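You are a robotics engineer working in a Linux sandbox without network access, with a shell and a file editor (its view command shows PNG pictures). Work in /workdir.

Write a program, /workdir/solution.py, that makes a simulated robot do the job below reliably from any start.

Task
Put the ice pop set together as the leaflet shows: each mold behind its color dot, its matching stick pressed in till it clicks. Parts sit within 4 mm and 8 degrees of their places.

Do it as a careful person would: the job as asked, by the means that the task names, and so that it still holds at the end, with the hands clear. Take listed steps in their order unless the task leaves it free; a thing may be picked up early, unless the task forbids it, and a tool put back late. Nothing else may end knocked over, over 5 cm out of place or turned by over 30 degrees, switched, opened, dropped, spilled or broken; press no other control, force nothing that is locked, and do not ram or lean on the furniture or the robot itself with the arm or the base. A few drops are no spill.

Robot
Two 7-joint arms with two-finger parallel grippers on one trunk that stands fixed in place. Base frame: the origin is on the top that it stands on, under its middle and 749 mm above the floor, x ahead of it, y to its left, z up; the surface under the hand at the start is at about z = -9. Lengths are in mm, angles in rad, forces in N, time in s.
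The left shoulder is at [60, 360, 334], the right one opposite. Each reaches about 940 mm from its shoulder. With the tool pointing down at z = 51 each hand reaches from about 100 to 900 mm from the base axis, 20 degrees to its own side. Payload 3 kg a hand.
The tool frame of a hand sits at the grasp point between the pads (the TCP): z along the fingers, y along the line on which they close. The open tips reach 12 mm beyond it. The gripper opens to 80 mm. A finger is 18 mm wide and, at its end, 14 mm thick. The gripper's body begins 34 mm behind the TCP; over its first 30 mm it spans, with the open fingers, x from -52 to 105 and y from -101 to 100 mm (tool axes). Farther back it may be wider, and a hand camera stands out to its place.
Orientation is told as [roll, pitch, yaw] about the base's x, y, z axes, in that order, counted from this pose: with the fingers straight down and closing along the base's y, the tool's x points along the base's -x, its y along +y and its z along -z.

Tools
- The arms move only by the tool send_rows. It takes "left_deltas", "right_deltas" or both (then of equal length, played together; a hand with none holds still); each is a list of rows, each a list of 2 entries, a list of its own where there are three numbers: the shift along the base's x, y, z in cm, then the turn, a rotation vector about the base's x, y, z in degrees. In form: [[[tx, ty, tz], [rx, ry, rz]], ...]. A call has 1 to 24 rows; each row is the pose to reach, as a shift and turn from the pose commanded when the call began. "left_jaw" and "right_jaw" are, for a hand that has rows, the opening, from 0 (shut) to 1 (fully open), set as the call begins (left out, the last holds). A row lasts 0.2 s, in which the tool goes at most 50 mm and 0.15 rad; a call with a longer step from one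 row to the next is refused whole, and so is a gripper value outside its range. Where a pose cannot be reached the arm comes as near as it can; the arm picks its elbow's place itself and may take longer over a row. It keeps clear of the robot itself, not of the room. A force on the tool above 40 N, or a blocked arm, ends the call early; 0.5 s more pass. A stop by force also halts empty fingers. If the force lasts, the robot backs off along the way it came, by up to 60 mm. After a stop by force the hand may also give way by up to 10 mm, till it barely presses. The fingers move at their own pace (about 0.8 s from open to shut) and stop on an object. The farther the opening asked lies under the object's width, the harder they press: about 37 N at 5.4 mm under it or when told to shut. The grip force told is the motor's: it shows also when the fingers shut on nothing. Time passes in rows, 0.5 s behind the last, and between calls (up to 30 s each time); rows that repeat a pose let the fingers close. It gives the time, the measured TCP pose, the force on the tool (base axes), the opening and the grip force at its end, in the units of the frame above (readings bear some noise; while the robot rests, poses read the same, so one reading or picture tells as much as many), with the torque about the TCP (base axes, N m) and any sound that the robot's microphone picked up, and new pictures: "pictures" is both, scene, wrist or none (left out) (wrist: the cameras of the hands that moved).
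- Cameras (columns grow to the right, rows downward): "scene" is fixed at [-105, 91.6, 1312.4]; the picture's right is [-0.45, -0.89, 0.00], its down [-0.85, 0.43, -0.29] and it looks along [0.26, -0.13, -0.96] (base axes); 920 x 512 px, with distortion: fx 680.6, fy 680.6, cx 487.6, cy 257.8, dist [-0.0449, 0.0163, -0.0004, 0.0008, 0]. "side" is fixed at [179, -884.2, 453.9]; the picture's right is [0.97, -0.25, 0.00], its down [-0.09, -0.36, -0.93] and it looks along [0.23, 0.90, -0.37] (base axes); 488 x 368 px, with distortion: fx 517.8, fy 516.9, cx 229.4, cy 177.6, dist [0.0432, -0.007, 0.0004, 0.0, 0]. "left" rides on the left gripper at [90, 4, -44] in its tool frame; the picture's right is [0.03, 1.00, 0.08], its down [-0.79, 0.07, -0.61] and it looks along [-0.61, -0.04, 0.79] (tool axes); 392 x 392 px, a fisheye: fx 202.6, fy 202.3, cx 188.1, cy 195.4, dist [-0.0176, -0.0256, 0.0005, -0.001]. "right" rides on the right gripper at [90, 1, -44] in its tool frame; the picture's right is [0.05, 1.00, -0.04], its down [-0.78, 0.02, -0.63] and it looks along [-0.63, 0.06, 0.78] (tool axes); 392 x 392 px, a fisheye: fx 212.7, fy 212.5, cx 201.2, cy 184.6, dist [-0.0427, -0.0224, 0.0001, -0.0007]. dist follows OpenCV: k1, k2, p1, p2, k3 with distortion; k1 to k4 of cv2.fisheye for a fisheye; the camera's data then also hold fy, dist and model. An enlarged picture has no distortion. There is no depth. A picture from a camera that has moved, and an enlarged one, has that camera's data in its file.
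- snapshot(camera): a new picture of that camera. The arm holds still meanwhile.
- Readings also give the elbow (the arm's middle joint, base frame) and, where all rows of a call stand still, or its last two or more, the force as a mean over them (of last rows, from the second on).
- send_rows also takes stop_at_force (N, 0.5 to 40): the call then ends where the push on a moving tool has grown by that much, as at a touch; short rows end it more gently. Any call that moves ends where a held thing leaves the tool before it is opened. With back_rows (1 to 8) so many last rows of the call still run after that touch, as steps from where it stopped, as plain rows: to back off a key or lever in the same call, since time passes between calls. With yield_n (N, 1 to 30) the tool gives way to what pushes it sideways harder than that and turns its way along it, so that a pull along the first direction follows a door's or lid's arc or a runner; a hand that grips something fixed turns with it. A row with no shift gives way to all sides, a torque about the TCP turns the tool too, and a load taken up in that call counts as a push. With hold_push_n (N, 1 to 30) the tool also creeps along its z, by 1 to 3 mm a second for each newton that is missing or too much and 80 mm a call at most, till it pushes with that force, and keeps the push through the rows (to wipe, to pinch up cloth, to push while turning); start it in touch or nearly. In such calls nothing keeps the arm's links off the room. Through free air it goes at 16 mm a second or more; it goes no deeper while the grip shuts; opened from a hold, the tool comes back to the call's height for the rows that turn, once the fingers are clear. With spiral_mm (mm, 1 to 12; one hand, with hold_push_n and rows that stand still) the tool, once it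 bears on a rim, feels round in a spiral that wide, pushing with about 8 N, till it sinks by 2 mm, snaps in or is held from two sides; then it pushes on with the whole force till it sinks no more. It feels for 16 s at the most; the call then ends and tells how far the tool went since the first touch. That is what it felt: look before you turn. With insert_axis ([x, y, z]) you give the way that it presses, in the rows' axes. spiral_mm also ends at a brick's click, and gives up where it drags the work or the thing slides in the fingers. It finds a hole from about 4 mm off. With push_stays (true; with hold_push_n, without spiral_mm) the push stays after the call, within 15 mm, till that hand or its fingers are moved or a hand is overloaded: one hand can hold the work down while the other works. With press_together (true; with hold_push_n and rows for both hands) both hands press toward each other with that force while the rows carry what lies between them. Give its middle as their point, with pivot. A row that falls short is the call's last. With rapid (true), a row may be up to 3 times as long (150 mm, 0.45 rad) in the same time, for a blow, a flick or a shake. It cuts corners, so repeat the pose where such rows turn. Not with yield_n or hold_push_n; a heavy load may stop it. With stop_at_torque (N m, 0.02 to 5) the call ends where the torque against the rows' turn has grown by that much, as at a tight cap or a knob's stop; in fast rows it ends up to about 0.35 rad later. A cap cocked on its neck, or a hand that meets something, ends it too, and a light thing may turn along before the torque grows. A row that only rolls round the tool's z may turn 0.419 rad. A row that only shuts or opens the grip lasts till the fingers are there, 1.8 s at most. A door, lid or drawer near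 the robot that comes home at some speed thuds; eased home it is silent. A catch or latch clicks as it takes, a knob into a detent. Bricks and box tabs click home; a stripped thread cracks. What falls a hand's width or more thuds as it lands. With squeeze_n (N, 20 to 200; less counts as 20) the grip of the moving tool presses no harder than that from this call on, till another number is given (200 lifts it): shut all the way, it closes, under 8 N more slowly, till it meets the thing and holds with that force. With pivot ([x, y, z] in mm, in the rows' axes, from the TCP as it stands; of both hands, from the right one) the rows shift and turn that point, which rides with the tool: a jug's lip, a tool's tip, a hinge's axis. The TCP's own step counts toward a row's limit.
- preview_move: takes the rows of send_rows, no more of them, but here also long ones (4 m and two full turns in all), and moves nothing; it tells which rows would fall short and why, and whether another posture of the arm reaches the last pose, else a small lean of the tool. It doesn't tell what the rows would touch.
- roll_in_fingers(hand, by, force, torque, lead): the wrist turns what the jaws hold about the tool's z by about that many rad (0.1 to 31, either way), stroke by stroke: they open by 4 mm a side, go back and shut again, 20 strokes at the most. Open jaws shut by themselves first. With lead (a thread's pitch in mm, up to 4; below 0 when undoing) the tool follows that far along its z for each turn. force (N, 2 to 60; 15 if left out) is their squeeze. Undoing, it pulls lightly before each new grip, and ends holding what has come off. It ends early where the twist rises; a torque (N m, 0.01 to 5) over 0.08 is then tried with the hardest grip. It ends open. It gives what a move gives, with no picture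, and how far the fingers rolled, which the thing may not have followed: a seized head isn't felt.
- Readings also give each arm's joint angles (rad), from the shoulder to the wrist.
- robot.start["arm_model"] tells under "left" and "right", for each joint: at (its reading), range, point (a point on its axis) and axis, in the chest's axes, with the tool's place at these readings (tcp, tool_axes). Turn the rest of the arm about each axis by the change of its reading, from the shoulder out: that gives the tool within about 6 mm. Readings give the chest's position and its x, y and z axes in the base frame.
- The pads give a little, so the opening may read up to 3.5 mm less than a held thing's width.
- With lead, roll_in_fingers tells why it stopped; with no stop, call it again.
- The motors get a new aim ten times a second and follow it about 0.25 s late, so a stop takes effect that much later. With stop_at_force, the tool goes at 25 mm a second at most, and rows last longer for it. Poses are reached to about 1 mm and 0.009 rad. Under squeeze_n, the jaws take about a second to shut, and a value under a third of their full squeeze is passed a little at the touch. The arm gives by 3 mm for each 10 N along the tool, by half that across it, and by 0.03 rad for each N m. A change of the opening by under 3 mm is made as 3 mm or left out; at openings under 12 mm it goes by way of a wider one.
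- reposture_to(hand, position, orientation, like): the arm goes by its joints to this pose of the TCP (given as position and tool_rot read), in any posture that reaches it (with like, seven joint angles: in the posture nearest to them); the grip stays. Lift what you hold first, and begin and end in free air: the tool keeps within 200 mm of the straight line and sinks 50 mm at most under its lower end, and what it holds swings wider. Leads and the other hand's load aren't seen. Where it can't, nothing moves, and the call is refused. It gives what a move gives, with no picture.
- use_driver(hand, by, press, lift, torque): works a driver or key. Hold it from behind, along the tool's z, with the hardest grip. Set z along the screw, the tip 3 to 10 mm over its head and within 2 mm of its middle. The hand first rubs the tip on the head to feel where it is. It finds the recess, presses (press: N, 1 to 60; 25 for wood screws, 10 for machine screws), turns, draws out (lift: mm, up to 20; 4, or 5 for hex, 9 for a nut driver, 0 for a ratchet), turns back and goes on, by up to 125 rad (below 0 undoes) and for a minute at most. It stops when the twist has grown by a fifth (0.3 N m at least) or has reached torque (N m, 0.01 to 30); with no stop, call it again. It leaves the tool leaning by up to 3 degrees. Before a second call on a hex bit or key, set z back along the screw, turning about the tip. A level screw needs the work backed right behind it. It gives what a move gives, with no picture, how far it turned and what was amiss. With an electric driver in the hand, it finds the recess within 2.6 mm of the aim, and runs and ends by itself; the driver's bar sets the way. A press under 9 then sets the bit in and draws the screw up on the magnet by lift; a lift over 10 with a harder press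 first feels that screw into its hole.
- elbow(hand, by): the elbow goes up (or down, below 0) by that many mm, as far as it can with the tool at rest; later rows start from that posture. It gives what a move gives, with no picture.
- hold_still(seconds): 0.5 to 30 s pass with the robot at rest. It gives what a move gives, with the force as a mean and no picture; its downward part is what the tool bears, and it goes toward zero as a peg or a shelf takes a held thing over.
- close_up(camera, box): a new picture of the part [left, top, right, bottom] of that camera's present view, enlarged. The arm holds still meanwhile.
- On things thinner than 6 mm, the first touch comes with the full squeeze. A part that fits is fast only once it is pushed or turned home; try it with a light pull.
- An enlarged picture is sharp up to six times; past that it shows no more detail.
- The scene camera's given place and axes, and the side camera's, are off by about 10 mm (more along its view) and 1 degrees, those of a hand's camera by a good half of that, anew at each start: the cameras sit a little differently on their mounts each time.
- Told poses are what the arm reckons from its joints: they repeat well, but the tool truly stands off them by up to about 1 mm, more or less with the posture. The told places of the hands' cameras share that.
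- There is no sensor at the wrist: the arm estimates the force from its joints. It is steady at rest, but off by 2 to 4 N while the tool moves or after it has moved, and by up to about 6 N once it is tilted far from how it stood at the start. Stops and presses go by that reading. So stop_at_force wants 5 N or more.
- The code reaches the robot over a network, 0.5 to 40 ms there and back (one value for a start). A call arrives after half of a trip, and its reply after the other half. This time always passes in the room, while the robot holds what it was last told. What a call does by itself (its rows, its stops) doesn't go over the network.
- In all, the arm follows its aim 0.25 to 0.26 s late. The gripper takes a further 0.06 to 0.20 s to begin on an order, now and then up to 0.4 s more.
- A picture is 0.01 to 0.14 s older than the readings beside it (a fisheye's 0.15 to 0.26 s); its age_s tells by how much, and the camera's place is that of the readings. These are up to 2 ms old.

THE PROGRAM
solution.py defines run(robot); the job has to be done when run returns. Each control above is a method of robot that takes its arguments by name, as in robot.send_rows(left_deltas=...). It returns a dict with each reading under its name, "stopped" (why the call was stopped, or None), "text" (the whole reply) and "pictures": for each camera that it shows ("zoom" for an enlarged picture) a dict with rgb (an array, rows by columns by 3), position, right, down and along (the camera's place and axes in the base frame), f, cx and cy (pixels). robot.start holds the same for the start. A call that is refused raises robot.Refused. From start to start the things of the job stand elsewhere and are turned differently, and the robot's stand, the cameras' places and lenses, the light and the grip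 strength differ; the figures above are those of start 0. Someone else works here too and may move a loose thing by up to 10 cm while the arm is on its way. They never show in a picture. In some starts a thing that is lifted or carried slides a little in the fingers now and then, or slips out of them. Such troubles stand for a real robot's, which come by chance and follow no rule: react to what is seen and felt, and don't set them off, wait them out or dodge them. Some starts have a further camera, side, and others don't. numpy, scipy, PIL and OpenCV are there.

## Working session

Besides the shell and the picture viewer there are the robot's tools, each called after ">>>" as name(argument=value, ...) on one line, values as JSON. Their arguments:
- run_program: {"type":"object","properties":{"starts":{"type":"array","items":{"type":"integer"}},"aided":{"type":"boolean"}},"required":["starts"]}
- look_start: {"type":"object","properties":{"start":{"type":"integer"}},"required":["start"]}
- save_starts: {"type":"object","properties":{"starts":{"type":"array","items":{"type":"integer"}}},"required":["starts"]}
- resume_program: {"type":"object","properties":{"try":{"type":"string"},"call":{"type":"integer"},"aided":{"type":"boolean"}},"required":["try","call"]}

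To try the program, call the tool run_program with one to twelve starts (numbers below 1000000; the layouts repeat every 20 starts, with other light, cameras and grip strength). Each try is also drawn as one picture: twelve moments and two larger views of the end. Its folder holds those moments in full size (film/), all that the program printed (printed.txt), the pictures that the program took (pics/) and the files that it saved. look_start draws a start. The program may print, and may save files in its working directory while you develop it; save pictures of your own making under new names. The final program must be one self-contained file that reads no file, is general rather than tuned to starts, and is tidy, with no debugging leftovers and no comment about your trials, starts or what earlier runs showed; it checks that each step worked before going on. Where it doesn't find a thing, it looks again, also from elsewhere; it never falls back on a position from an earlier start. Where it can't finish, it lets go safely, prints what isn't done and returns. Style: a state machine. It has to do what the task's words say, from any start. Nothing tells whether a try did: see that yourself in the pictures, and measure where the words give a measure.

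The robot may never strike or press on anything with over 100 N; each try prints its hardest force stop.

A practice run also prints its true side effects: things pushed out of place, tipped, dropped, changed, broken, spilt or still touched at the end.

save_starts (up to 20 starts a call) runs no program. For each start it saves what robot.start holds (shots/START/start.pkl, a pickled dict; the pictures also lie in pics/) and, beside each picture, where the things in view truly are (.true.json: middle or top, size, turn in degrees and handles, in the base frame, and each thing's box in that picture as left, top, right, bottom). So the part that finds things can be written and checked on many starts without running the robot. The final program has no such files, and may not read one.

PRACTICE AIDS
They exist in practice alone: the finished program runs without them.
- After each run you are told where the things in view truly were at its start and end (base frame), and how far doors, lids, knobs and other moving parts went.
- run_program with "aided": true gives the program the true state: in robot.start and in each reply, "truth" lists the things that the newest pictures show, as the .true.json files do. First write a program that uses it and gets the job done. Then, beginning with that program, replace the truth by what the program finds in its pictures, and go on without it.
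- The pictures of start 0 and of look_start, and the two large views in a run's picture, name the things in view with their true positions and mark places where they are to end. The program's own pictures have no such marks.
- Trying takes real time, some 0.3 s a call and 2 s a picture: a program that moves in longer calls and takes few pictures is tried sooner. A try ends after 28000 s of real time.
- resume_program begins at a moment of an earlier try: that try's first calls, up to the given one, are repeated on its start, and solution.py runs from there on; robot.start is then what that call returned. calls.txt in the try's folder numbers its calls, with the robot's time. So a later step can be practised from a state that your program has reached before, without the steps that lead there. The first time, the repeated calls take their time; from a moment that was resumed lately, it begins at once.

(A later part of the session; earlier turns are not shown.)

```bash
cd /workdir && cat dev/src/f_parts.py dev/src/g_table.py
```

```text
# ---------------------------------------------------------------- finding the parts

def outline(view, pieces, count=160):
    """Points on the visible silhouette of convex pieces, and their outward normals in the picture."""
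    polygons = []
    for piece in pieces:
        pixels = view.pixels(piece)
        order = cv2.convexHull(pixels.astype(np.float32), returnPoints=False)[:, 0]
        order = np.r_[order, order[0]]
        edges = np.diff(pixels[order], axis=0)
        run = np.r_[0, np.cumsum(norm(edges, axis=1))]
        polygons.append((piece[order], pixels[order[1:]], unit(edges[:, ::-1] * (1, -1)), run))
    spacing = sum(polygon[3][-1] for polygon in polygons) / count
    points, normals = [], []
    for own, (loop, _, outward, run) in enumerate(polygons):
        at = np.arange(spacing / 2, run[-1], spacing)
        spots = np.column_stack([np.interp(at, run, loop[:, axis]) for axis in range(3)])
        pixels = view.pixels(spots)
        keep = np.ones(len(at), bool)
        for other, (_, rim, facing_out, _) in enumerate(polygons):
            if other != own:
                keep &= (pixels @ facing_out.T > (rim * facing_out).sum(1)).any(1)
        points.append(spots[keep])
        normals.append(outward[np.searchsorted(run, at) - 1][keep])
    return np.concatenate(points), np.concatenate(normals)


@dataclass
class Sight:
    """A view, an image of it in which one thing is bright, and boxes of what may hide the thing or blend with it."""
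    view: View
    image: np.ndarray
    screens: np.ndarray
    alike: np.ndarray


def edge_misses(sight, pieces, reach):
    """Along the silhouette: its points, the way out, how far off the image's edge lies (mm) and how sharp it is."""
    view = sight.view
    points, normals = outline(view, pieces)
    pixels = view.pixels(points)
    shown = (view.covers(pixels, 4) & ~hidden(view.eye, points, joined([view.blinds, sight.screens]))
             & ~hidden(view.eye, 3 * points - 2 * view.eye, sight.alike))
    points, normals, pixels = points[shown], normals[shown], pixels[shown]
    if not shown.any():
        return points, points, np.zeros(0), np.zeros(0)
    grain = view.depth(points) / view.focal
    pitch = np.maximum(reach / 8 / grain, 0.6)
    profile = sample(sight.image, pixels[:, None] + (normals * pitch[:, None])[:, None] * np.arange(-11.5, 12)[:, None])
    means = (profile[:, :-2] + profile[:, 1:-1] + profile[:, 2:]) / 3
    drop = means[:, :-3] - means[:, 3:]
    steps = np.arange(-8, 9)
    best = (drop[:, 1:-1] * (1 - 0.5 * (steps / 8) ** 2)).argmax(1)
    before, peak, after = (drop[np.arange(len(best)), best + k] for k in range(3))
    place = steps[best] + np.clip(0.5 * (after - before) / np.maximum(2 * peak - before - after, 1e-6), -1, 1)
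    slant = (normals * (pixels - view.middle)).sum(1, keepdims=True) / view.focal
    return points, np.hstack([normals, -slant]) @ view.camera[:3, :3].T, place * pitch * grain, peak


def fit(shape, guess, sights, frame, spread, reach=10.0):
    """Refines a pose till the silhouette meets the edges.  Gives the pose and the share of the silhouette that does.

    `spread` tells how far the pose may shift and turn along the axes of `frame`.
    """
    moved, spread, support = np.zeros(6), np.array(spread), 0.0
    for span in np.r_[reach, np.geomspace(reach, 2, 8)]:
        place = frame @ nudge(moved) @ inv(frame) @ guess
        pieces = [carry(place, piece) for piece in shape.pieces]
        points, outward, misses, sharpness = map(np.concatenate, zip(*(edge_misses(s, pieces, span) for s in sights)))
        if len(points) < 15:
            return guess, 0.0
        outward = outward @ frame[:3, :3]
        effect = np.hstack([outward, np.cross(carry(inv(frame), points) - moved[:3], outward)])
        step = np.zeros(6)
        for slack in (span, span / 2, span / 2.5):
            weights = 0.5 * ramp(sharpness, 0.04, 0.25) / (1 + ((misses - effect @ step) / slack) ** 2) ** 2
            step = np.linalg.solve(effect.T @ (effect * weights[:, None]) + np.diag(spread ** -2.0),
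                                   effect.T @ (weights * misses) - moved / spread ** 2)
        moved += step
        support = np.mean(ramp(abs(misses - effect @ step), 1.6, 0.6) * ramp(sharpness, 0.03, 0.1))
    return frame @ nudge(moved) @ inv(frame) @ guess, support


PATCH_PITCH, PATCH_SIZE = 2.0, 80


@dataclass
class Patch:
    """A patch of color as it falls on a level plane from the camera's eye, cut out round its middle."""
    eye: np.ndarray
    middle: np.ndarray
    mask: np.ndarray

    def match(self, pieces):
        """How well the pieces' silhouette covers the patch, and the shift that lays it there."""
        flats = [self.eye + (piece - self.eye) * (self.middle - self.eye)[2] / (piece - self.eye)[:, 2:]
                 for piece in pieces]
        canvas = np.zeros_like(self.mask)
        for flat in flats:
            cells = (flat - self.middle)[:, 1::-1] / PATCH_PITCH + (PATCH_SIZE - 1) / 2
            cv2.fillConvexPoly(canvas, cv2.convexHull(np.round(cells).astype(np.int32)), 1.0)
        moments = cv2.moments(canvas + 1e-6)
        centre = np.array([moments["m10"], moments["m01"]]) / moments["m00"]
        canvas = cv2.getRectSubPix(canvas, canvas.shape, centre)
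        offset = ((PATCH_SIZE - 1) / 2 - centre[::-1]) * PATCH_PITCH
        return np.minimum(canvas, self.mask).sum() / np.maximum(canvas, self.mask).sum(), offset


def find_patches(sight, centre, reach, decoys):
    """The sharply bounded patches of about a part's size within reach of `centre`, but for those on the decoys."""
    view = sight.view
    span = np.arange(-reach, reach, PATCH_PITCH)
    pixels = view.pixels((grid(span, span, [0]) + centre).reshape(len(span), len(span), 3))
    top = sample(sight.image, pixels) * view.covers(pixels)
    for points in (corners([decoy]) for decoy in decoys):
        rays = points - view.eye
        flat = view.eye + rays * (centre - view.eye)[2] / np.minimum(rays[:, 2:], -20)
        cv2.fillConvexPoly(top, cv2.convexHull(np.int32((flat - centre + reach)[:, 1::-1] / PATCH_PITCH)), 0.0)
    window = np.ones((3, 3), np.uint8)
    contrast = cv2.morphologyEx(top, cv2.MORPH_GRADIENT, window)
    found = []
    for level in (0.15, 0.3, 0.45, 0.57, 0.67, 0.75, 0.82):
        solid = ndimage.binary_fill_holes(top > level).astype(np.uint8)
        count, labels, stats, middles = cv2.connectedComponentsWithStats(solid, connectivity=4)
        rims = solid > cv2.erode(solid, window)
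        for label in range(1, count):
            area = stats[label, 4] * PATCH_PITCH ** 2
            if 500 < area < 9000:
                sharpness = np.percentile(contrast[rims & (labels == label)], 25)
                middle = centre + np.r_[middles[label, ::-1] * PATCH_PITCH - reach, 0]
                if sharpness > 0.12:
                    mask = cv2.getRectSubPix((labels == label).astype(np.float32), (PATCH_SIZE,) * 2, middles[label])
                    found.append((sharpness, Patch(view.eye, middle, mask)))
    patches = []
    for _, patch in sorted(found, key=lambda entry: -entry[0]):
        if not any(norm(patch.middle - other.middle) < 4 and 0.75 < patch.mask.sum() / other.mask.sum() < 1.33
                   for other in patches):
            patches.append(patch)
    return patches[:6]


def crossing(patches):
    """The point nearest to the sight lines of the patches, and how far off the worst of them passes."""
    across = [np.eye(3) - np.outer(*[unit(patch.middle - patch.eye)] * 2) for patch in patches]
    point = np.linalg.lstsq(sum(across), sum(a @ patch.eye for a, patch in zip(across, patches)), rcond=None)[0]
    return point, max(norm(a @ (point - patch.eye)) for a, patch in zip(across, patches))


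def guess_poses(shape, patches, table):
    """(Score, pose) for each way that a part could lie to make these patches, one for each view."""
    guesses = []
    for rest, yaw in itertools.product(shape.rests, range(0, 360, 15)):
        place = flat_pose(0, 0, table, yaw) @ rest
        middle = carry(place, shape.middle)
        if len(patches) > 1:
            spot = crossing(patches)[0]
        else:
            ray = patches[0].middle - patches[0].eye
            spot = patches[0].eye + ray * (middle - patches[0].eye)[2] / ray[2]
        place = shift(*(spot - middle)) @ place
        scores, offsets = zip(*(patch.match([carry(place, piece) for piece in shape.pieces]) for patch in patches))
        guesses.append((np.mean(scores), shift(*np.mean(offsets, axis=0)) @ place))
    return guesses


def find_panel(view, rim, guess, reach, swivel, stretch=0.0):
    """The level pose and scale of a flat four-cornered panel that is paler than what lies round it, and its score."""
    sides = np.roll(rim, -1, 0) - rim
    spots = (rim + np.linspace(0.08, 0.92, 14)[:, None, None] * sides).reshape(-1, 3)
    outward = np.tile(unit(np.roll(sides, 1, 0)), (14, 1))
    radius = norm(sides, axis=1).max() / 2
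    image = view.paleness()
    best = (-np.inf, guess, 1.0)
    spans = reach, np.radians(swivel) * radius, stretch * radius
    for pitch in (12, 5, 2):
        _, start, size = best
        shifts, turns, growths = (pitch * np.arange(-(span // pitch), span // pitch + 1) for span in spans)
        shifts = grid(shifts, shifts, [0])
        blurred = cv2.GaussianBlur(image, (0, 0), pitch / 4 * view.focal / view.depth(start[:3, 3]))
        for arc, growth in itertools.product(turns, growths):
            frame, scale = start @ turn(Z, np.degrees(arc / radius)), size + growth / radius
            inner, outer = (view.pixels(carry(frame, spots * scale + way * outward) + shifts[:, None])
                            for way in (-pitch, pitch))
            steps = np.clip((sample(blurred, inner) - sample(blurred, outer)) / 0.15, -1, 1)
            scores = (steps * view.covers(outer)).mean(1)
            if scores.max() > best[0]:
                best = scores.max(), shift(*shifts[scores.argmax()]) @ frame, scale
        spans = [min(span, 1.3 * pitch) for span in spans]
        best = (best[0] if pitch == 2 else -np.inf), *best[1:]
    return best


# ---------------------------------------------------------------- what is known of the table

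@dataclass(eq=False)
class Grasp:
    """The tool's pose in a part's frame.  With a top grasp the part can be set in; a plain one is square to it."""
    tool: np.ndarray
    width: float
    opening: float
    cost: float
    top: bool
    plain: bool


def list_grasps(tops, sides, scale):
    """Grasps from the top and from the sides.  A site is (closing axis, height, width, cost), the best one first."""
    grasps = []
    kinds = (True, tops, (180, 165, 195, 150, 210), (0,), (16, 8)), (False, sides, range(90, 450, 15), (1, 4, 7, 10, 12), (13, 7))
    for top, sites, angles, backs, spares in kinds:
        for site, degrees, back, spare, way in itertools.product(sites, angles, backs, spares, (1, -1)):
            closing, height, width, cost = site
            along = carry(turn(closing, degrees), Z)
            tool = facing(along, way * np.cross(closing, along), height * scale * Z - back * along)
            plain = site is sites[0] and degrees % 180 == angles[0] % 180 and (back, spare) == (backs[0], spares[0])
            if back < 8 or width > 20:
                grasps.append(Grasp(tool, width * scale, width * scale + spare, cost + (back / 9) ** 4 + 8 / spare, top, plain))
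    return grasps


def mold_grasps(scale):
    sides = [(X, -54, 42.4, 0.0), (X, -44, 43.0, 0.3), (X, -66, 41.7, 0.5), (X, -26, 44.1, 0.8),
             (Y, -54, 21.1, 0.0), (Y, -44, 21.8, 0.3), (Y, -70, 20.0, 0.5)]
    return list_grasps([(Y, -5, 29.5, 0.0)], sides, scale)


def stick_grasps(scale):
    sides = [(X, -24, 12.4, 0.0), (X, -36, 12.4, 0.5), (X, 22, 21.8, 0.3),
             (Y, -24, 2.8, 0.2), (Y, -36, 2.8, 0.7), (Y, 22, 12.2, 0.3)]
    return list_grasps([(Y, 19, 12.2, 0.0), (X, 19, 21.8, 2.0)], sides, scale)


@dataclass(eq=False)
class Part:
    color: str
    kind: str
    slot: int
    shape: Shape
    grasps: list
    pose: np.ndarray = None
    last_seen: np.ndarray = None
    home: np.ndarray = None
    placed: bool = False
    clicked: bool = False
    setbacks: int = 0

    def __str__(self):
        return f"{self.color} {self.kind}"

    @property
    def step(self):
        """The leaflet's order: molds before sticks, the back row before the front row."""
        return self.kind == "stick", self.slot // 3

    @property
    def middle(self):
        return carry(self.pose, self.shape.middle)


class Table:
    """The poses of the things as last seen.  A part that is held or lost has none."""

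    def __init__(self, stand, scale, colors):
        self.stand, self.scale = stand, scale
        self.level = stand[2, 3] - STAND_HEIGHT * scale
        self.stand_shape = stand_shape(scale)
        self.leaflet = self.tray = joined([])
        kinds = [("mold", mold_shape(scale), mold_grasps(scale)), ("stick", stick_shape(scale), stick_grasps(scale))]
        self.parts = [Part(color, kind, slot, shape, grasps)
                      for kind, shape, grasps in kinds for slot, color in enumerate(colors)]

    def twin(self, part):
        return next(other for other in self.parts if other.slot == part.slot and other is not part)

    def seat(self, part, like=np.eye(4)):
        """Where the part belongs: of its two ways round, the one nearer to `like`."""
        seat = self.stand @ shift(*(SLOTS[part.slot] + SEAT_HEIGHT * Z) * self.scale)
        return seat if seat[:3, 0] @ like[:3, 0] > 0 else seat @ turn(Z, 180)

    def note(self, part, place):
        part.pose = place
        part.last_seen = part.middle
        standing = place[2, 2] > 0.98 and abs(place[2, 3] - self.level - part.shape.rests[0][2, 3]) < 8
        if part.kind == "stick" and standing:
            part.home = place[:2, 3]

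    def note_tray(self, frame, scale):
        x, y, z = TRAY_RIM[2] * scale - Z
        walls = [box(way * np.array([x - 8, x]), y, (0, z)) for way in (1, -1)]
        walls += [box(x, way * np.array([y - 8, y]), (0, z)) for way in (1, -1)]
        self.tray = put(frame, np.array([*walls, box(x, y, (0, 2))]))

    def board(self):
        """The sticks' board, as a box round the places where they stood."""
        homes = [part.home for part in self.parts if part.home is not None]
        if not homes:
            return joined([])
        middle, size, degrees = cv2.minAreaRect(np.float32(homes))
        x, y = np.array(size) / 2 + 42 * self.scale
        return put(flat_pose(*middle, self.level, degrees), box(x, y, (0, BOARD_HEIGHT * self.scale)))[None]

    def part_boxes(self, but=()):
        return joined(put(part.pose, part.shape.boxes)
                      for part in self.parts if part.pose is not None and part not in but)

    def stand_box(self):
        return put(self.stand, box(108 * self.scale, 64.4 * self.scale, (-STAND_HEIGHT * self.scale, 0)))[None]

    def screens(self, but=()):
        """What may hide a part."""
        return joined([self.part_boxes(but), self.stand_box(), self.board(), self.leaflet])

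    def obstacles(self, but=()):
        return joined([self.screens(but), self.tray, [box(1500, 1500, (self.level - 100, self.level))]])
```

```bash
cd /workdir && cat dev/src/h_rig.py dev/src/i_plan.py
```

```text
# ---------------------------------------------------------------- driving the robot

class Setback(Exception):
    """A step didn't work out; the text says how."""


class Rig:
    """The robot's controls in terms of calibrated poses."""

    def __init__(self, robot):
        self.robot = robot
        self.reading = dict(robot.start)
        chest = pose(np.transpose(self.reading["chest axes"]), self.reading["chest position"])
        self.arms = {hand: Arm(self.reading["arm_model"][hand], chest, SIDE[hand]) for hand in HANDS}
        self.lenses = {name: self.reading["pictures"].get(name) or robot.snapshot(camera=name)["pictures"][name]
                       for name in ("scene",) + HANDS}
        self.aims = {hand: self.told_tool(hand) for hand in HANDS}
        self.brackets = {hand: inv(self.aims[hand]) @ told_camera(self.lenses[hand]) for hand in HANDS}
        side = [picture["position"] for name, picture in self.reading["pictures"].items() if name == "side"]
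        self.fixtures = joined([MAST, *([capsule(top, top - 900 * Z, 60)] for top in side)])
        self.clicks = 0
        self.forget_calibration()

    def forget_calibration(self):
        self.mounts = {name: np.eye(4) for name in self.lenses}
        self.whites = {name: np.ones(3) for name in self.lenses}
        self.offsets = {hand: np.zeros(7) for hand in HANDS}

    def posture(self, hand):
        return np.array(self.reading[hand + "_joint angles"])

    def gap(self, hand):
        return self.reading[hand + "_finger_gap"]

    def force(self, hand):
        return np.array(self.reading[hand + "_wrist_force"])

    def told_tool(self, hand):
        axes = Rotation.from_euler("xyz", self.reading[hand + "_tool_rot"]).as_matrix()
        return pose(axes, self.reading[hand + "_position"]) @ DOWN

    def twists(self, hand, posture=None):
        return self.arms[hand].twists((self.posture(hand) if posture is None else posture)[None])[0][0]

    def sag(self, hand, posture=None):
        """What turns a told pose of this arm into the true one."""
        return nudge(self.twists(hand, posture) @ self.offsets[hand])

    def tool(self, hand):
        return self.sag(hand) @ self.told_tool(hand)

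    def camera(self, name, told=None):
        if name not in HANDS:
            return told_camera(self.lenses[name]) @ self.mounts[name]
        told = self.told_tool(name) @ self.brackets[name] if told is None else told
        return self.sag(name) @ told @ self.mounts[name]

    def look(self, name, points, margin=0.0):
        """An enlarged picture of the points and a margin round them."""
        lens = self.lenses[name]
        local = carry(inv(self.camera(name)), points).reshape(-1, 1, 3) + margin * np.array([X, -X, Y, -Y])
        pixels = raw_pixels(lens, local.reshape(-1, 3))
        size = np.array(lens["rgb"].shape[1::-1])
        low = np.clip(pixels.min(0), 0, size - 30)
        high = np.clip(pixels.max(0), low + 30, size)
        picture = self.robot.close_up(camera=name, box=[int(v) for v in (*low, *high)])["pictures"]["zoom"]
        blinds = joined(put(self.tool(hand), joined([finger_boxes(self.gap(hand)), PALM])) for hand in HANDS)
        return View(name, picture, self.camera(name, told_camera(picture)), self.whites[name], blinds)

    def note(self, hand, aim, reply):
        self.reading.update(reply)
        heard = " ".join(line for line in reply["text"].splitlines() if line.startswith("heard"))
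        self.clicks += "snap" in heard or "click" in heard
        slack = 2.5 + 0.35 * norm(self.force(hand))
        reached = not reply["stopped"] and within(aim, self.told_tool(hand), slack, 3)
        self.aims[hand] = aim if reached else self.told_tool(hand)
        return reached

    def rows(self, hand, aim, pace):
        travel = (aim - self.aims[hand])[:3, 3]
        swing = np.degrees(spin(aim @ inv(self.aims[hand])))
        count = int(np.clip(np.ceil(max(norm(travel) / pace, norm(swing) / 7)), 1, 18))
        return [[(travel * k / count / 10).tolist(), (swing * k / count).tolist()] for k in range(1, count + 1)]

    def slide(self, hand, goal, pace=30.0, rest=0, **options):
        """Moves the tool straight to a pose, by `pace` a row, and rests there.  Tells whether it got there."""
        aim = inv(self.sag(hand)) @ goal
        rows = self.rows(hand, aim, pace)
        return self.note(hand, aim, self.robot.send_rows(**{hand + "_deltas": rows + rows[-1:] * rest}, **options))

    def aim(self, hand):
        return self.sag(hand) @ self.aims[hand]

    def settle(self, hand):
        self.slide(hand, self.aim(hand), rest=1)

    def open(self, hand, gap):
        self.slide(hand, self.aim(hand), rest=2, **{hand + "_jaw": min(gap / FULL_GAP, 1.0)})

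    def shut(self, hand, squeeze):
        self.slide(hand, self.aim(hand), rest=4, squeeze_n=squeeze, **{hand + "_jaw": 0.0})

    def swing(self, hand, goal, posture):
        """Moves the arm by its joints to a pose.  Tells whether it got there."""
        aim = inv(self.sag(hand, posture)) @ goal
        angles = Rotation.from_matrix((aim @ DOWN)[:3, :3]).as_euler("xyz")
        return self.note(hand, aim, self.robot.reposture_to(
            hand=hand, position=aim[:3, 3].tolist(), orientation=angles.tolist(), like=posture.tolist()))


# ---------------------------------------------------------------- planning and making moves

MARGIN, LIFT, HOVER = 15.0, 110.0, 125.0
STEEP = -0.65  # at the table, the upward part of a tool's z is below this
HANDOVER, DETOUR = 3.0, 10.0  # the costs of changing hands, and of laying a part down to grasp it anew


@dataclass
class Hold:
    """A part in a hand; `held` is its pose in the tool's frame."""
    hand: str
    part: Part
    grasp: Grasp
    held: np.ndarray

    @property
    def boxes(self):
        return put(self.held, self.part.shape.boxes)


def backed(tool, distances):
    return np.array([tool @ shift(z=-distance) for distance in distances])


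def raised(tool, heights):
    return np.array([shift(z=height) @ tool for height in heights])


def pick_stroke(tool):
    return joined([backed(tool, (LIFT, 60, 25, 0)), raised(tool, (25, 60, LIFT))])


def tightness(room):
    return np.where(room > 0.5, 6 / (1 + abs(room)), np.inf)


def takeovers(part, tool, gap, top):
    """The plain top grasps, or side grasps, that leave room for another hand which holds the part like this."""
    giver = put(tool, hand_boxes(gap))[None]
    return [grasp for grasp in part.grasps if grasp.plain and grasp.top == top
            and clearance(giver, put(grasp.tool, hand_boxes(grasp.opening)))[0] > 5]


def lying_rest(part, tool):
    """Of the ways that the part can lie on the table, the one in which this tool points down the most."""
    rests = [rest @ turn(Z, way) for rest in part.shape.rests if abs(rest[2, 2]) < 0.5 for way in (0, 180)]
    rest = min(rests, key=lambda rest: (rest @ tool)[2, 2])
    return shift(*-carry(rest, part.shape.middle) * (1, 1, 0)) @ rest


class Mover:
    """Finds postures and ways that keep clear of the things and of the robot, and moves the arms along them."""

    def __init__(self, rig, obstacles):
        self.rig, self.obstacles = rig, obstacles
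        self.hold = None
        self.random = np.random.default_rng(0)

    def riding(self, hand):
        load = [self.hold.boxes] if self.hold and self.hold.hand == hand else []
        return joined([hand_boxes(self.rig.gap(hand)), *load])

    def bulk(self, hand):
        return self.rig.arms[hand].bulk(self.rig.posture(hand)[None], self.riding(hand))[0]

    def fixtures(self, but=()):
        return joined([self.obstacles(but), self.rig.fixtures, *(arm.column for arm in self.rig.arms.values())])

    def room(self, hand, postures, riding, obstacles):
        arm = self.rig.arms[hand]
        bulk = arm.bulk(postures, riding)
        others = joined([obstacles, self.rig.fixtures, self.rig.arms[OTHER[hand]].column])
        return np.minimum(clearance(bulk, others), clearance(bulk[:, 6:], arm.column))

    def follow(self, hand, strokes):
        """For each row of tool poses, the best postures that lead through it, and their cost (infinite if none)."""
        arm, strokes = self.rig.arms[hand], np.array(strokes)
        seeds = np.array([arm.seeds(stroke[0]) for stroke in strokes])
        goals = np.repeat(strokes, seeds.shape[1], axis=0)
        postures, chain, costs = seeds.reshape(-1, 7), [], 0.0
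        for step in range(strokes.shape[1]):
            postures, reached = arm.solve(goals[:, step], postures, 0 if step else 30)
            room = self.room(hand, postures, joined([]), self.obstacles(()))
            costs = np.maximum(costs, np.where(reached, arm.strain(postures) + tightness(room), np.inf))
            chain.append(postures)
        costs = costs + 0.03 * abs(chain[0] - self.rig.posture(hand)).sum(1)
        best = np.arange(len(strokes)) * seeds.shape[1] + costs.reshape(len(strokes), -1).argmin(1)
        return np.stack(chain, 1)[best], costs[best]

    def route(self, hand, goal):
        """Postures that lead to the goal's in free air: the shortest way through a random road map."""
        arm, riding = self.rig.arms[hand], self.riding(hand)
        obstacles = joined([self.obstacles(()), self.bulk(OTHER[hand])])
        nodes = np.array([self.rig.posture(hand), goal])
        needed = np.minimum(self.room(hand, nodes, riding, obstacles) - 1, MARGIN)

        def free(i, j):
            count = int(abs(nodes[i] - nodes[j]).max() / 0.05) + 3
            return self.room(hand, np.linspace(nodes[i], nodes[j], count), riding, obstacles).min() >= min(needed[[i, j]])

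        for scatter in (0.0, 0.15, 0.3, 0.6):
            extra = nodes[0] + self.random.uniform(0, 1, (40, 1)) * (goal - nodes[0])
            extra = np.clip(extra + self.random.normal(0, scatter, extra.shape), arm.low + 0.15, arm.high - 0.15)
            nodes = np.concatenate([nodes, extra[self.room(hand, extra, riding, obstacles) > 25][:20 * bool(scatter)]])
            needed = np.r_[needed[:2], np.full(len(nodes) - 2, MARGIN)]
            queue, visited = [(0.0, 0.0, [0])], set()
            while queue:
                _, length, way = heapq.heappop(queue)
                if way[-1] in visited or (len(way) > 1 and not free(*way[-2:])):
                    continue
                if way[-1] == 1:
                    return nodes[way]
                visited.add(way[-1])
                for node, leg in enumerate(norm(nodes - nodes[way[-1]], axis=1) + 0.3):
                    heapq.heappush(queue, (length + leg + norm(nodes[node] - goal), length + leg, way + [node]))
        raise Setback(f"the {hand} arm has no free way")

    def travel(self, hand, goal, posture):
        arm = self.rig.arms[hand]
        if within(goal, self.rig.tool(hand), 1.5, 1):
            return
        way = self.route(hand, posture)
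        stops = [stop for start, end in zip(way, way[1:])
                 for stop in np.linspace(start, end, int(abs(end - start)[:6].max() / 1.1) + 2)[1:]]
        for tool, stop in zip([*arm.tools(np.array(stops))[:-1], goal], stops):
            try:
                self.rig.swing(hand, tool, stop)
            except self.rig.robot.Refused:
                self.rig.slide(hand, tool, stop_at_force=12)
            if not within(tool, self.rig.tool(hand), 15, 8):
                raise Setback(f"the {hand} arm was held up on its way")

    def go(self, hand, goals):
        """Goes to the first of these tool poses that is free and within easy reach.  Tells whether there was one."""
        goals = np.array(goals)
        obstacles = joined([self.fixtures(), self.bulk(OTHER[hand])])
        postures, costs = self.follow(hand, goals[:, None])
        usable = (clearance(put(goals[:, None], self.riding(hand)), obstacles) > MARGIN) & (costs < 3)
        if usable.any():
            self.travel(hand, goals[usable][0], postures[usable][0, 0])
        return usable.any()

    def park(self, hand):
        spots = ((470, 600), (470, 520), (380, 520), (330, 440))
        if not self.go(hand, [flat_pose(x, SIDE[hand] * y, 350, SIDE[hand] * 30) @ DOWN for x, y in spots]):
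            raise Setback(f"the {hand} arm has nowhere to wait")

    def lowering(self, hand, tools, gap, height, but=()):
        """For lowering the tool from a height into each of these poses: the posture up there, and the cost."""
        strokes = np.array([raised(tool, (height, height / 2, 0)) for tool in tools])
        postures, costs = self.follow(hand, strokes)
        room = clearance(put(strokes[:, :, None], hand_boxes(gap)), self.fixtures(but)).min(1)
        return postures[:, 0], costs + tightness(room)

    def setting_in(self, hand, part, grasp, seat):
        tools = [seat @ turn(Z, way) @ grasp.tool for way in (0, 180)]
        return self.lowering(hand, tools, grasp.width + 8, HOVER, [part])[1].min()

    def plan_pick(self, part, place, seat):
        """The best way to pick a part up for its seat: cost, hand, grasp and the posture a lift's length before."""
        fixtures, own = self.fixtures([part]), put(place, part.shape.boxes)
        setting_in = functools.cache(lambda hand, grasp: self.setting_in(hand, part, grasp, seat))
        options = []
        for grasp in part.grasps:
            tool = place @ grasp.tool
            if tool[2, 2] > STEEP or clearance(put(tool, joined([PALM, HAND_CAMERA]))[None], own)[0] < 4:
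                continue
            room = clearance(put(pick_stroke(tool)[:, None], hand_boxes(grasp.opening)), fixtures).min()
            cost = grasp.cost + 6 * (1 + tool[2, 2]) + tightness(room)
            if np.isinf(cost):
                continue
            takers = takeovers(part, grasp.tool, grasp.opening, top=True)
            detour = HANDOVER + DETOUR * (1 if (lying_rest(part, grasp.tool) @ grasp.tool)[2, 2] < STEEP else 2)
            for hand in HANDS:
                direct = (setting_in(hand, grasp) if grasp.top
                          else HANDOVER + setting_in(OTHER[hand], takers[0]) if takers else np.inf)
                options.append((cost + min(direct, detour) + 2 * ramp(-SIDE[hand] * tool[1, 3], -100, 150), hand, grasp))
        options.sort(key=lambda option: option[0])
        best = np.inf, None, None, None
        while options and options[0][0] < best[0] - 0.5:
            hand = options[0][1]
            batch = [option for option in options if option[1] == hand][:12]
            options = [option for option in options if option not in batch]
            postures, costs = self.follow(hand, [pick_stroke(place @ grasp.tool) for _, _, grasp in batch])
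            costs += [cost for cost, _, _ in batch]
            if costs.min() < best[0]:
                best = costs.min(), hand, batch[costs.argmin()][2], postures[costs.argmin(), 0]
        return best

    def plan_handover(self, grasps):
        """Where the hands can meet: the part's pose, one of the grasps, and the postures of giver and waiting taker."""
        giver, taker = self.hold.hand, OTHER[self.hold.hand]
        giving = inv(self.hold.held)
        variants = grid((340, 410, 280), (0, 80, -80), (235, 300), (0, -30, -60, 25), (0, 25, -25), (0, 20, -20))
        oddness = abs(variants - variants[0]) @ (1 / 70, 1 / 80, 1 / 65, 1 / 30, 1 / 25, 1 / 20)
        fixtures = self.fixtures()
        for batch in np.array_split(variants[np.argsort(oddness)][:180], 15):
            options = []
            for grasp, (x, y, z, tip, yaw, roll) in itertools.product(grasps, batch):
                across = SIDE[giver] * (grasp.tool - giving)[:3, 2]
                up = 0.01 * grasp.tool[:3, 0] - (grasp.tool + giving)[:3, 2]
                level = inv(facing(up, np.cross(across, up), (grasp.tool + giving)[:3, 3] / 2))
                options.append((flat_pose(x, y, z, yaw) @ turn(X, roll) @ turn(Y, tip) @ level, grasp))
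            strokes = {giver: np.array([backed(place @ giving, (0, 80)) for place, _ in options]),
                       taker: np.array([backed(place @ grasp.tool, (0, 70)) for place, grasp in options])}
            postures, bulks, costs = {}, {}, 0.0
            for hand in HANDS:
                postures[hand], efforts = self.follow(hand, strokes[hand])
                room = clearance(put(strokes[hand][:, :, None], self.riding(hand)), fixtures).min(1)
                bulks[hand] = self.rig.arms[hand].bulk(postures[hand][:, 0], FLANGE)
                costs = costs + efforts + tightness(room - MARGIN)
            for k in np.argsort(costs):
                if costs[k] < 4 and clearance(bulks[giver][k][None], bulks[taker][k])[0] > MARGIN:
                    return *options[k], postures[giver][k, 0], postures[taker][k, 1]
        return None

    def plan_set_down(self, places, height):
        """Those poses that the held part can be lowered into from a height, best first, with the postures up there."""
        tools = np.array(places) @ inv(self.hold.held)
        postures, costs = self.lowering(self.hold.hand, tools, self.hold.grasp.width + 8, height)
        return [(places[k], postures[k]) for k in np.argsort(costs) if np.isfinite(costs[k])]

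    def free_places(self, level):
        """Poses on open parts of the table in which the held part can lie with room for a hand."""
        shape, giving = self.hold.part.shape, inv(self.hold.held)
        rest = lying_rest(self.hold.part, giving)
        fixtures = self.fixtures()
        tall = fixtures[[corners([one])[:, 2].max() > level + 6 for one in fixtures]]
        draws = self.random.uniform((180, -440, level, 0), (580, 440, level, 360), (1500, 4))
        places = np.array([flat_pose(*draw) for draw in draws]) @ rest
        hand = put(giving, hand_boxes(self.hold.grasp.width + 14))
        room = clearance(put(places[:, None], joined([hand, shape.boxes])), tall, enough=MARGIN)
        return places[np.argsort(-room, kind="stable")[:30]]
```

```bash
cd /workdir && cat dev/src/j_eyes.py dev/src/k_job.py
```

```text
# ---------------------------------------------------------------- looking for things

RESTING = (15, 15, 2.5, 0.03, 0.03, 0.4)
LOOSE = (15, 15, 15, 0.4, 0.4, 0.4)
PINCHED = (6, 0.7, 6, 0.06, 0.25, 0.03)


def nearest_way_round(place, like):
    return place if like is None or place[:3, 0] @ like[:3, 0] > 0 else place @ turn(Z, 180)


def viewpoint(rig, hand, spot, yaw, roll, pitch, distance=250, squint=35):
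    """A tool pose from which the hand's camera sees the spot, `squint` degrees off the fingers' line."""
    axes = turn(X, -SIDE[hand] * roll) @ turn(Y, pitch) @ turn(Z, SIDE[hand] * yaw) @ DOWN
    return shift(*(spot - carry(axes, rig.brackets[hand][:3, 3] + carry(turn(Y, -squint), distance * Z)))) @ axes


class Eyes:
    """Turns views into poses of the things on the table and in the hands."""

    def __init__(self, rig, table, hues):
        self.rig, self.table, self.hues = rig, table, hues

    def sight(self, view, part):
        twin = self.table.twin(part)
        leeway = 7 if part.color in ("red", "orange", "yellow") else 15
        return Sight(view, view.tint(self.hues[view.name][part.slot], leeway), self.table.screens([part, twin]),
                     joined([]) if twin.pose is None else put(twin.pose, twin.shape.boxes))

    def refit(self, part, guess, views, spread=RESTING, reach=8.0):
        sights = [self.sight(view, part) for view in views]
        return fit(part.shape, guess, sights, shift(*carry(guess, part.shape.middle)), spread, reach)

    def search(self, part, views, centre, reach):
        """The pose of a part within reach of a spot, or None.  With one view it has to rest in a plain way."""
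        sights = [self.sight(view, part) for view in views]
        centre = np.r_[centre[:2], self.table.level + 15]
        decoys = joined([self.table.leaflet, sights[0].alike])
        sets = itertools.product(*(find_patches(sight, centre, reach, decoys) for sight in sights))
        guesses = [guess for patches in sets if len(patches) == 1 or crossing(patches)[1] < 12
                   for guess in guess_poses(part.shape, patches, self.table.level)]
        best_score, best = 1.2, None
        for overlap, guess in sorted(guesses, key=lambda guess: -guess[0])[:6 * len(views)]:
            place, support = fit(part.shape, guess, sights, shift(*carry(guess, part.shape.middle)),
                                 *((RESTING, 6) if len(views) == 1 else (LOOSE, 10)))
            if overlap + support > best_score:
                best_score, best = overlap + support, nearest_way_round(place, part.pose)
        return best

    def measure_hold(self, hold, cameras):
        """Sees how the part sits in the fingers.  Tells whether it is there."""
        tool = self.rig.tool(hold.hand)
        middle = carry(tool @ hold.held, hold.part.shape.middle)
        sights = [self.sight(self.rig.look(name, [middle], 62), hold.part) for name in cameras]
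        best = None, 0.0
        for slid, swung in itertools.product((0, 10), (0, 15, -15, 30, -30)):
            guess = tool @ turn(Y, swung) @ shift(z=slid) @ hold.held
            best = max(best, fit(hold.part.shape, guess, sights, tool, PINCHED, 6), key=lambda found: found[1])
            if best[1] > 0.8:
                break
        if best[1] > 0.5:
            hold.held = inv(tool) @ best[0]
        return best[1] > 0.5

    def refit_stand(self, view):
        """Corrects the stand's pose by its outline.  Tells whether the outline was where it is now thought to be."""
        table = self.table
        sight = Sight(view, view.paleness(), joined([table.part_boxes(), table.board()]), joined([]))
        place, support = fit(table.stand_shape, table.stand, [sight], table.stand, (8, 8, 0.1, 1e-3, 1e-3, 0.1))
        if support > 0.55:
            table.stand = flat_pose(*place[:2, 3], table.stand[2, 3], np.degrees(spin(place)[2]))
        return support > 0.55

    def find_stand(self, view):
        """Finds the stand after it may have been moved: by its dots, or else as a pale panel near where it was."""
        table = self.table
        seen = sight_stand(view, table.stand[:3, 3], 250, self.hues[view.name])
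        if seen:
            table.stand = lay_over(DOTS[seen.slots], seen.places)[0]
            return True
        score, place, _ = find_panel(view, STAND_RIM * table.scale, table.stand, 130, 80)
        if score > 0.5:
            table.stand = place
        return score > 0.5


# ---------------------------------------------------------------- the state machine

TOUCH = 8.0
SQUEEZE = {"mold": 25, "stick": 200}
MOST_SETBACKS = 8
# (yaw, roll, pitch, distance, squint) of the hand's views of a spot
VIEWPOINTS = ((50, 0, 0, 250, 40), (0, 0, 30, 250, 35), (0, 35, 0, 250, 30), (-75, 0, 0, 250, 40),
              (-90, 35, 0, 250, 18), (0, 0, 0, 300, 20), (100, 0, 0, 300, 20), (-40, 20, 15, 300, 30))


class State(Enum):
    CALIBRATE = auto()
    SURVEY = auto()
    CHOOSE = auto()
    SEARCH = auto()
    APPROACH = auto()
    PICK = auto()
    ROUTE = auto()
    HAND_OVER = auto()
    LAY_DOWN = auto()
    CARRY = auto()
    SET_IN = auto()
    PRESS = auto()
    CHECK = auto()
    INSPECT = auto()
    RECOVER = auto()
    FINISH = auto()
    DONE = auto()


class Job:
    """Each state is the method of its name, which returns the next state or raises a Setback."""

    def __init__(self, robot):
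        self.rig = Rig(robot)
        self.mover = Mover(self.rig, lambda but: np.array([box(1500, 1500, (-100, 130))]))
        self.table = self.eyes = self.part = self.meeting = None
        self.setbacks = 0

    def run(self):
        state = State.CALIBRATE
        while state is not State.DONE:
            try:
                state = getattr(self, state.name.lower())()
            except (Setback, self.rig.robot.Refused) as trouble:
                print(f"{self.part or 'the set'}, {state.name.lower()}: {trouble}")
                (self.part or self).setbacks += 1
                self.setbacks += state in (State.RECOVER, State.FINISH)
                state = State.RECOVER if self.setbacks < MOST_SETBACKS else State.DONE
        self.report()

    # ------------------------------------------------------------ steps that several states use

    def views_of(self, hand, spot, margin, viewpoints=VIEWPOINTS):
        """Yields views of a spot from those viewpoints that the hand can get to."""
        for numbers in viewpoints:
            if self.mover.go(hand, [viewpoint(self.rig, hand, spot, *numbers)]):
                self.rig.settle(hand)
                yield self.rig.look(hand, [spot], margin)

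    def find_leaflet(self, level):
        view = self.rig.look("scene", np.r_[grid((300, 750), (-450, 450), [0]), grid([750], (-300, 300), [265])])
        return put(find_panel(view, LEAFLET_SHEET, shift(480, 0, level), 240, 40)[1], LEAFLET_BOXES)

    def holds(self, hand, grasp):
        return max(grasp.width - 7, 1.0) < self.rig.gap(hand) < grasp.width + 4

    def check_hold(self):
        if not self.holds(self.mover.hold.hand, self.mover.hold.grasp):
            raise Setback("it left the fingers")

    def measure_hold(self, *cameras):
        self.check_hold()
        if not self.eyes.measure_hold(self.mover.hold, cameras):
            raise Setback("it doesn't sit in the fingers as it should")

    def let_go(self):
        """Opens the hand that holds the part and draws it clear."""
        hold, self.mover.hold = self.mover.hold, None
        self.table.note(hold.part, self.rig.tool(hold.hand) @ hold.held)
        self.rig.open(hold.hand, hold.grasp.width + 10)
        self.rig.slide(hold.hand, self.rig.aim(hold.hand) @ shift(z=-20), pace=10)
        self.rig.slide(hold.hand, shift(z=LIFT - 20) @ self.rig.aim(hold.hand), rest=2)

    def seats(self):
        return [self.table.seat(self.part) @ turn(Z, way) for way in (0, 180)]

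    # ------------------------------------------------------------ the states

    def calibrate(self):
        """Finds the stand, and from its dots how the cameras truly sit."""
        rig, mover = self.rig, self.mover
        rig.forget_calibration()
        for hand in HANDS:
            rig.slide(hand, shift(z=max(350 - rig.tool(hand)[2, 3], 0)) @ rig.tool(hand))
        for hand in HANDS:
            mover.park(hand)
        leaflet = self.find_leaflet(0)
        leaflet[:, 3, 3] += 25
        mover.obstacles = lambda but: joined([leaflet, [box(1500, 1500, (-100, 115))]])
        centre = np.array([320.0, 0, STAND_HEIGHT])
        first = sight_stand(rig.look("scene", grid((90, 560), (-250, 250), [30])), centre, 300)
        if first is None:
            raise Setback("the stand is not to be seen")
        stand, scale = lay_over(DOTS, first.places)
        shots = [("scene", None, first)]
        for hand in HANDS:
            sightings = (sight_stand(view, stand[:3, 3], 150, first.hues) for view in self.views_of(hand, stand[:3, 3], 110))
            own = [(hand, rig.twists(hand), seen) for seen in itertools.islice(filter(None, sightings), 4)]
            mover.park(hand)
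            if len(own) < 3:
                raise Setback(f"the {hand} hand's camera saw too little of the stand")
            shots += own
        stand, scale, rig.mounts, rig.offsets, miss = calibrate(shots, stand, scale)
        if miss > 0.25:
            raise Setback("the views of the stand disagree")
        hues = {}
        for name in rig.whites:
            own = [seen for camera, _, seen in shots if camera == name]
            rig.whites[name] = rig.whites[name] * np.median([seen.white for seen in own], axis=0)
            hues[name] = first.hues.copy()
            for seen in own:
                hues[name][seen.slots] = seen.hues
        self.table = Table(stand, scale, name_colors(first.hues))
        self.eyes = Eyes(rig, self.table, hues)
        mover.obstacles = self.table.obstacles
        return State.SURVEY

    def survey(self):
        """Looks over the whole table with the arms out of the way."""
        table, eyes = self.table, self.eyes
        for hand in HANDS:
            self.mover.park(hand)
        table.leaflet = self.find_leaflet(table.level)
        if not eyes.find_stand(self.rig.look("scene", [table.stand[:3, 3]], 230)):
            raise Setback("the stand is not to be seen")
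        centres = [np.array([340.0, y, 0]) for y in (260, -260)]
        views = [self.rig.look("scene", centre + grid((-270, 270), (-310, 310), [30])) for centre in centres]
        held = self.mover.hold and self.mover.hold.part
        for part in sorted(table.parts, key=lambda part: part.pose is None):
            if part.placed or part is held:
                continue
            for view, centre in zip(views, centres):
                place = eyes.search(part, [view], centre, 400)
                if place is not None:
                    table.note(part, place)
                    break
        molds = [part.middle for part in table.parts if part.kind == "mold" and part.pose is not None and not part.placed]
        if molds:
            score, frame, scale = find_panel(views[0], TRAY_RIM, shift(*np.median(molds, 0)[:2], table.level), 110, 45, 0.2)
            if score > 0.5:
                table.note_tray(frame, scale)
        return State.ROUTE if held else State.CHOOSE

    def choose(self):
        """Takes up the next part in the leaflet's order, once it is known where all parts are."""
        self.part = None
        waiting = [part for part in self.table.parts if not part.placed and part.setbacks < MOST_SETBACKS]
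        for self.part in waiting:
            if self.part.pose is None:
                return State.SEARCH
        ready = [part for part in waiting if part.kind == "mold" or self.table.twin(part).placed]
        self.part = min(ready, key=lambda part: (part.step, part.setbacks), default=None)
        return State.APPROACH if self.part else State.INSPECT

    def search(self):
        """Looks for a lost part with a hand's camera, from two sides at each spot, the likeliest spots first."""
        part, table = self.part, self.table
        kin = [other.last_seen for other in table.parts if other.kind == part.kind and other.last_seen is not None]
        hint = part.last_seen if part.last_seen is not None else np.median(kin or [table.stand[:3, 3]], axis=0)
        spots = grid((230, 450), (-400, -200, 0, 200, 400), [0])
        for spot in (hint, *spots[np.argsort(norm(spots - hint, axis=1))]):
            spot = np.r_[spot[:2], table.level + 50]
            for hand in sorted(HANDS, key=lambda hand: abs(norm(spot - self.rig.arms[hand].points[0]) - 600)):
                self.mover.park(OTHER[hand])
                views = list(itertools.islice(self.views_of(hand, spot, 170), 3))
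                for pair in itertools.combinations(views, 2):
                    place = self.eyes.search(part, pair, spot, 260)
                    if place is not None:
                        table.note(part, place)
                        return State.CHOOSE
                if len(views) == 3:
                    break
        part.setbacks += MOST_SETBACKS // 2
        raise Setback("it is nowhere to be seen")

    def reach_for(self):
        _, hand, grasp, posture = self.mover.plan_pick(self.part, self.part.pose, self.table.seat(self.part))
        if hand is None:
            raise Setback("no hand can get at it")
        self.mover.park(OTHER[hand])
        self.rig.open(hand, grasp.opening)
        self.mover.travel(hand, self.part.pose @ grasp.tool @ shift(z=-LIFT), posture)
        return hand, grasp

    def approach(self):
        """Brings a hand over the part and takes a close look at it and its neighbours."""
        part, table = self.part, self.table
        hand, _ = self.reach_for()
        self.rig.settle(hand)
        view = self.rig.look(hand, [part.middle], 110)
        for other in table.parts:
            if other is not part and other.pose is not None and not other.placed and norm(other.middle - part.middle) < 130:
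                place, support = self.eyes.refit(other, other.pose, [view])
                if support > 0.65:
                    table.note(other, place)
        place, support = self.eyes.refit(part, part.pose, [view])
        if support < 0.75:
            found = self.eyes.search(part, [view], part.middle, 200)
            if found is not None and self.eyes.refit(part, found, [view])[1] > max(support, 0.55):
                place = found
            elif support < 0.55:
                part.pose = None
                raise Setback("it isn't where it was")
        moved = not within(place, part.pose, 15, 20)
        table.note(part, place)
        if moved:
            raise Setback("it lies otherwise than it was seen")
        return State.PICK

    def pick(self):
        part, rig = self.part, self.rig
        hand, grasp = self.reach_for()
        rig.slide(hand, part.pose @ grasp.tool @ shift(z=-50), rest=2)
        place, support = self.eyes.refit(part, part.pose, [rig.look(hand, [part.middle], 65)], reach=5)
        if support < 0.5 or not within(place, part.pose, 5, 6):
            raise Setback("it moved while the hand was on its way")
        self.table.note(part, place)
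        tool = place @ grasp.tool
        rig.slide(hand, tool @ shift(z=-38))
        rig.slide(hand, tool, pace=8, stop_at_force=TOUCH)
        if not within(tool, rig.tool(hand), 3.5, 4):
            raise Setback("the fingers met something on their way")
        rig.shut(hand, SQUEEZE[part.kind])
        if not self.holds(hand, grasp):
            rig.open(hand, grasp.opening)
            raise Setback("the fingers didn't get hold of it")
        self.mover.hold, part.pose = Hold(hand, part, grasp, inv(grasp.tool)), None
        offset = inv(self.table.seat(part, place)) @ place
        if part.kind == "stick" and norm(offset[:2, 3]) < 2.5 and offset[2, 3] < 40 and offset[0, 0] > 0.99:
            return State.PRESS
        rig.slide(hand, shift(z=25) @ tool, pace=10)
        rig.slide(hand, shift(z=LIFT) @ tool, pace=20)
        return State.ROUTE

    def route(self):
        """Decides how the held part gets on: to its seat, into the other hand, or down on the table for a new grasp."""
        mover, hold, part = self.mover, self.mover.hold, self.part
        self.check_hold()
        if hold.grasp.top and mover.plan_set_down(self.seats(), HOVER):
            return State.CARRY
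        giving, gap = inv(hold.held), self.rig.gap(hold.hand)
        takers = [grasp for grasp in takeovers(part, giving, gap, top=True)
                  if mover.setting_in(OTHER[hold.hand], part, grasp, self.table.seat(part)) < DETOUR]
        if not takers and (lying_rest(part, giving) @ giving)[2, 2] > STEEP:
            takers = takeovers(part, giving, gap, top=False)
        self.meeting = takers and mover.plan_handover(takers)
        return State.HAND_OVER if self.meeting else State.LAY_DOWN

    def hand_over(self):
        rig, mover, hold = self.rig, self.mover, self.mover.hold
        place, grasp, giver_posture, taker_posture = self.meeting
        giver, taker = hold.hand, OTHER[hold.hand]
        mover.park(taker)
        mover.travel(giver, place @ inv(hold.held), giver_posture)
        self.check_hold()
        rig.open(taker, grasp.opening)
        mover.travel(taker, place @ grasp.tool @ shift(z=-70), taker_posture)
        rig.settle(taker)
        self.measure_hold(taker, giver)
        tool = rig.tool(giver) @ hold.held @ grasp.tool
        if not within(tool, place @ grasp.tool, 25, 20):
            raise Setback("it has shifted in the fingers")
        rig.slide(taker, tool @ shift(z=-40))
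        if not rig.slide(taker, tool, pace=8, stop_at_force=TOUCH):
            raise Setback("the other hand didn't get to it")
        rig.shut(taker, SQUEEZE[self.part.kind])
        if not self.holds(taker, grasp):
            rig.open(taker, grasp.opening)
            raise Setback("the other hand didn't get hold of it")
        mover.hold = Hold(taker, self.part, grasp, inv(grasp.tool))
        rig.open(giver, hold.grasp.width + 16)
        rig.slide(giver, rig.aim(giver) @ shift(z=-80), pace=20, rest=2)
        self.measure_hold(taker, giver)
        return State.ROUTE

    def lay_down(self):
        mover, hold, part = self.mover, self.mover.hold, self.part
        options = mover.plan_set_down(mover.free_places(self.table.level), LIFT)
        if not options:
            raise Setback("there is no place to lay it down")
        good = (option for option in options if mover.plan_pick(part, option[0], self.table.seat(part))[0] < DETOUR)
        place, posture = next(good, options[0])
        mover.park(OTHER[hold.hand])
        mover.travel(hold.hand, shift(z=LIFT) @ place @ inv(hold.held), posture)
        self.rig.settle(hold.hand)
        self.eyes.measure_hold(hold, [hold.hand])
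        self.rig.slide(hold.hand, shift(z=30) @ place @ inv(hold.held), pace=20)
        self.rig.slide(hold.hand, shift(z=-2) @ place @ inv(hold.held), pace=4, stop_at_force=6)
        self.check_hold()
        self.let_go()
        part.setbacks += 1
        return State.CHOOSE

    def carry(self):
        """Takes the part over its seat and sees where the stand is now."""
        hold, stand = self.mover.hold, self.table.stand
        seat, posture = self.mover.plan_set_down(self.seats(), HOVER)[0]
        self.mover.park(OTHER[hold.hand])
        self.mover.travel(hold.hand, shift(z=HOVER) @ seat @ inv(hold.held), posture)
        self.rig.settle(hold.hand)
        self.check_hold()
        view = self.rig.look(hold.hand, [stand[:3, 3]], 125)
        view.blinds = joined([view.blinds, put(self.rig.tool(hold.hand), hold.boxes)])
        if not self.eyes.refit_stand(view):
            raise Setback("the stand isn't where it was")
        return State.SET_IN if within(stand, self.table.stand, 5, 4) else State.ROUTE

    def seated_tool(self):
        hold = self.mover.hold
        return self.table.seat(self.part, self.rig.tool(hold.hand) @ hold.held) @ inv(hold.held)

    def set_in(self):
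        """Lowers a mold into its slot, or a stick's blade into its mold."""
        rig, hand = self.rig, self.mover.hold.hand
        look, entry, depth = (65, 55, -1) if self.part.kind == "mold" else (95, 70, 42)
        rig.slide(hand, shift(z=look) @ self.seated_tool(), pace=10, rest=2, stop_at_force=TOUCH)
        self.measure_hold(hand)
        rig.slide(hand, shift(z=entry) @ self.seated_tool(), pace=10)
        goal = shift(z=depth) @ self.seated_tool()
        rig.slide(hand, goal, pace=5, stop_at_force=TOUCH)
        self.check_hold()
        if not within(goal, rig.tool(hand), 6, 5):
            raise Setback("it met something on its way in")
        if self.part.kind == "stick":
            return State.PRESS
        self.let_go()
        return State.CHECK

    def press(self):
        """Presses the stick home, a little farther each time, till it has clicked and bears on the rim."""
        rig, hand = self.rig, self.mover.hold.hand
        home, clicks = self.seated_tool(), rig.clicks
        for height in (10, 5, *range(2, -16, -2)):
            if rig.tool(hand)[2, 3] > home[2, 3] + height:
                rig.slide(hand, shift(z=height) @ home, pace=5, rest=2, stop_at_force=35)
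            if rig.force(hand)[2] > (15 if rig.clicks > clicks and height < -1 else 32) or rig.reading["stopped"]:
                break
        self.part.clicked |= rig.clicks > clicks
        rig.slide(hand, shift(z=0.5) @ rig.tool(hand), pace=5)
        self.let_go()
        return State.CHECK

    def sits(self, part, view):
        """Whether the part is seen in its seat."""
        seat = self.table.seat(part, part.pose)
        place, support = self.eyes.refit(part, part.pose, [view], (2, 2, 6, 0.05, 0.05, 0.1), 6)
        part.pose = place if support > 0.5 else None
        return support > 0.5 and within(place, seat, 3.5, 6)

    def check(self):
        """Looks whether the part sits as it should."""
        part = self.part
        hand = min(HANDS, key=lambda hand: norm(self.rig.tool(hand)[:3, 3] - part.middle))
        view = self.rig.look(hand, [self.table.stand[:3, 3], part.middle], 100)
        self.eyes.refit_stand(view)
        if not self.sits(part, view):
            raise Setback("it doesn't sit in its place")
        if part.kind == "stick" and not part.clicked:
            raise Setback("it didn't click")
        part.placed = True
        return State.CHOOSE

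    def inspect(self):
        return State.FINISH

    def recover(self):
        """Draws both hands clear, and has the table looked at anew."""
        rig, hold = self.rig, self.mover.hold
        for hand in HANDS:
            rig.settle(hand)
        if hold and not self.holds(hold.hand, hold.grasp):
            hold.part.last_seen = carry(rig.tool(hold.hand) @ hold.held, hold.part.shape.middle)
            hold = self.mover.hold = None
        for hand in sorted(HANDS, key=lambda hand: bool(hold and hold.hand == hand)):
            if apart(*map(rig.tool, HANDS))[0] < 90:
                rig.slide(hand, rig.tool(hand) @ shift(z=-70), pace=15)
            rise = (self.table.level if self.table else 0) + (210 if hold else 160) - rig.tool(hand)[2, 3]
            if rise > 0:
                rig.slide(hand, shift(z=rise) @ rig.tool(hand), pace=15)
        return State.SURVEY if self.table else State.CALIBRATE

    def finish(self):
        for hand in HANDS:
            self.mover.park(hand)
        return State.DONE

    def report(self):
        undone = [str(part) for part in self.table.parts if not part.placed] if self.table else ["the whole set"]
        print(f"Not done: {', '.join(undone)}." if undone else "All molds are in the stand and all sticks have clicked.")


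def run(robot):
    Job(robot).run()
```

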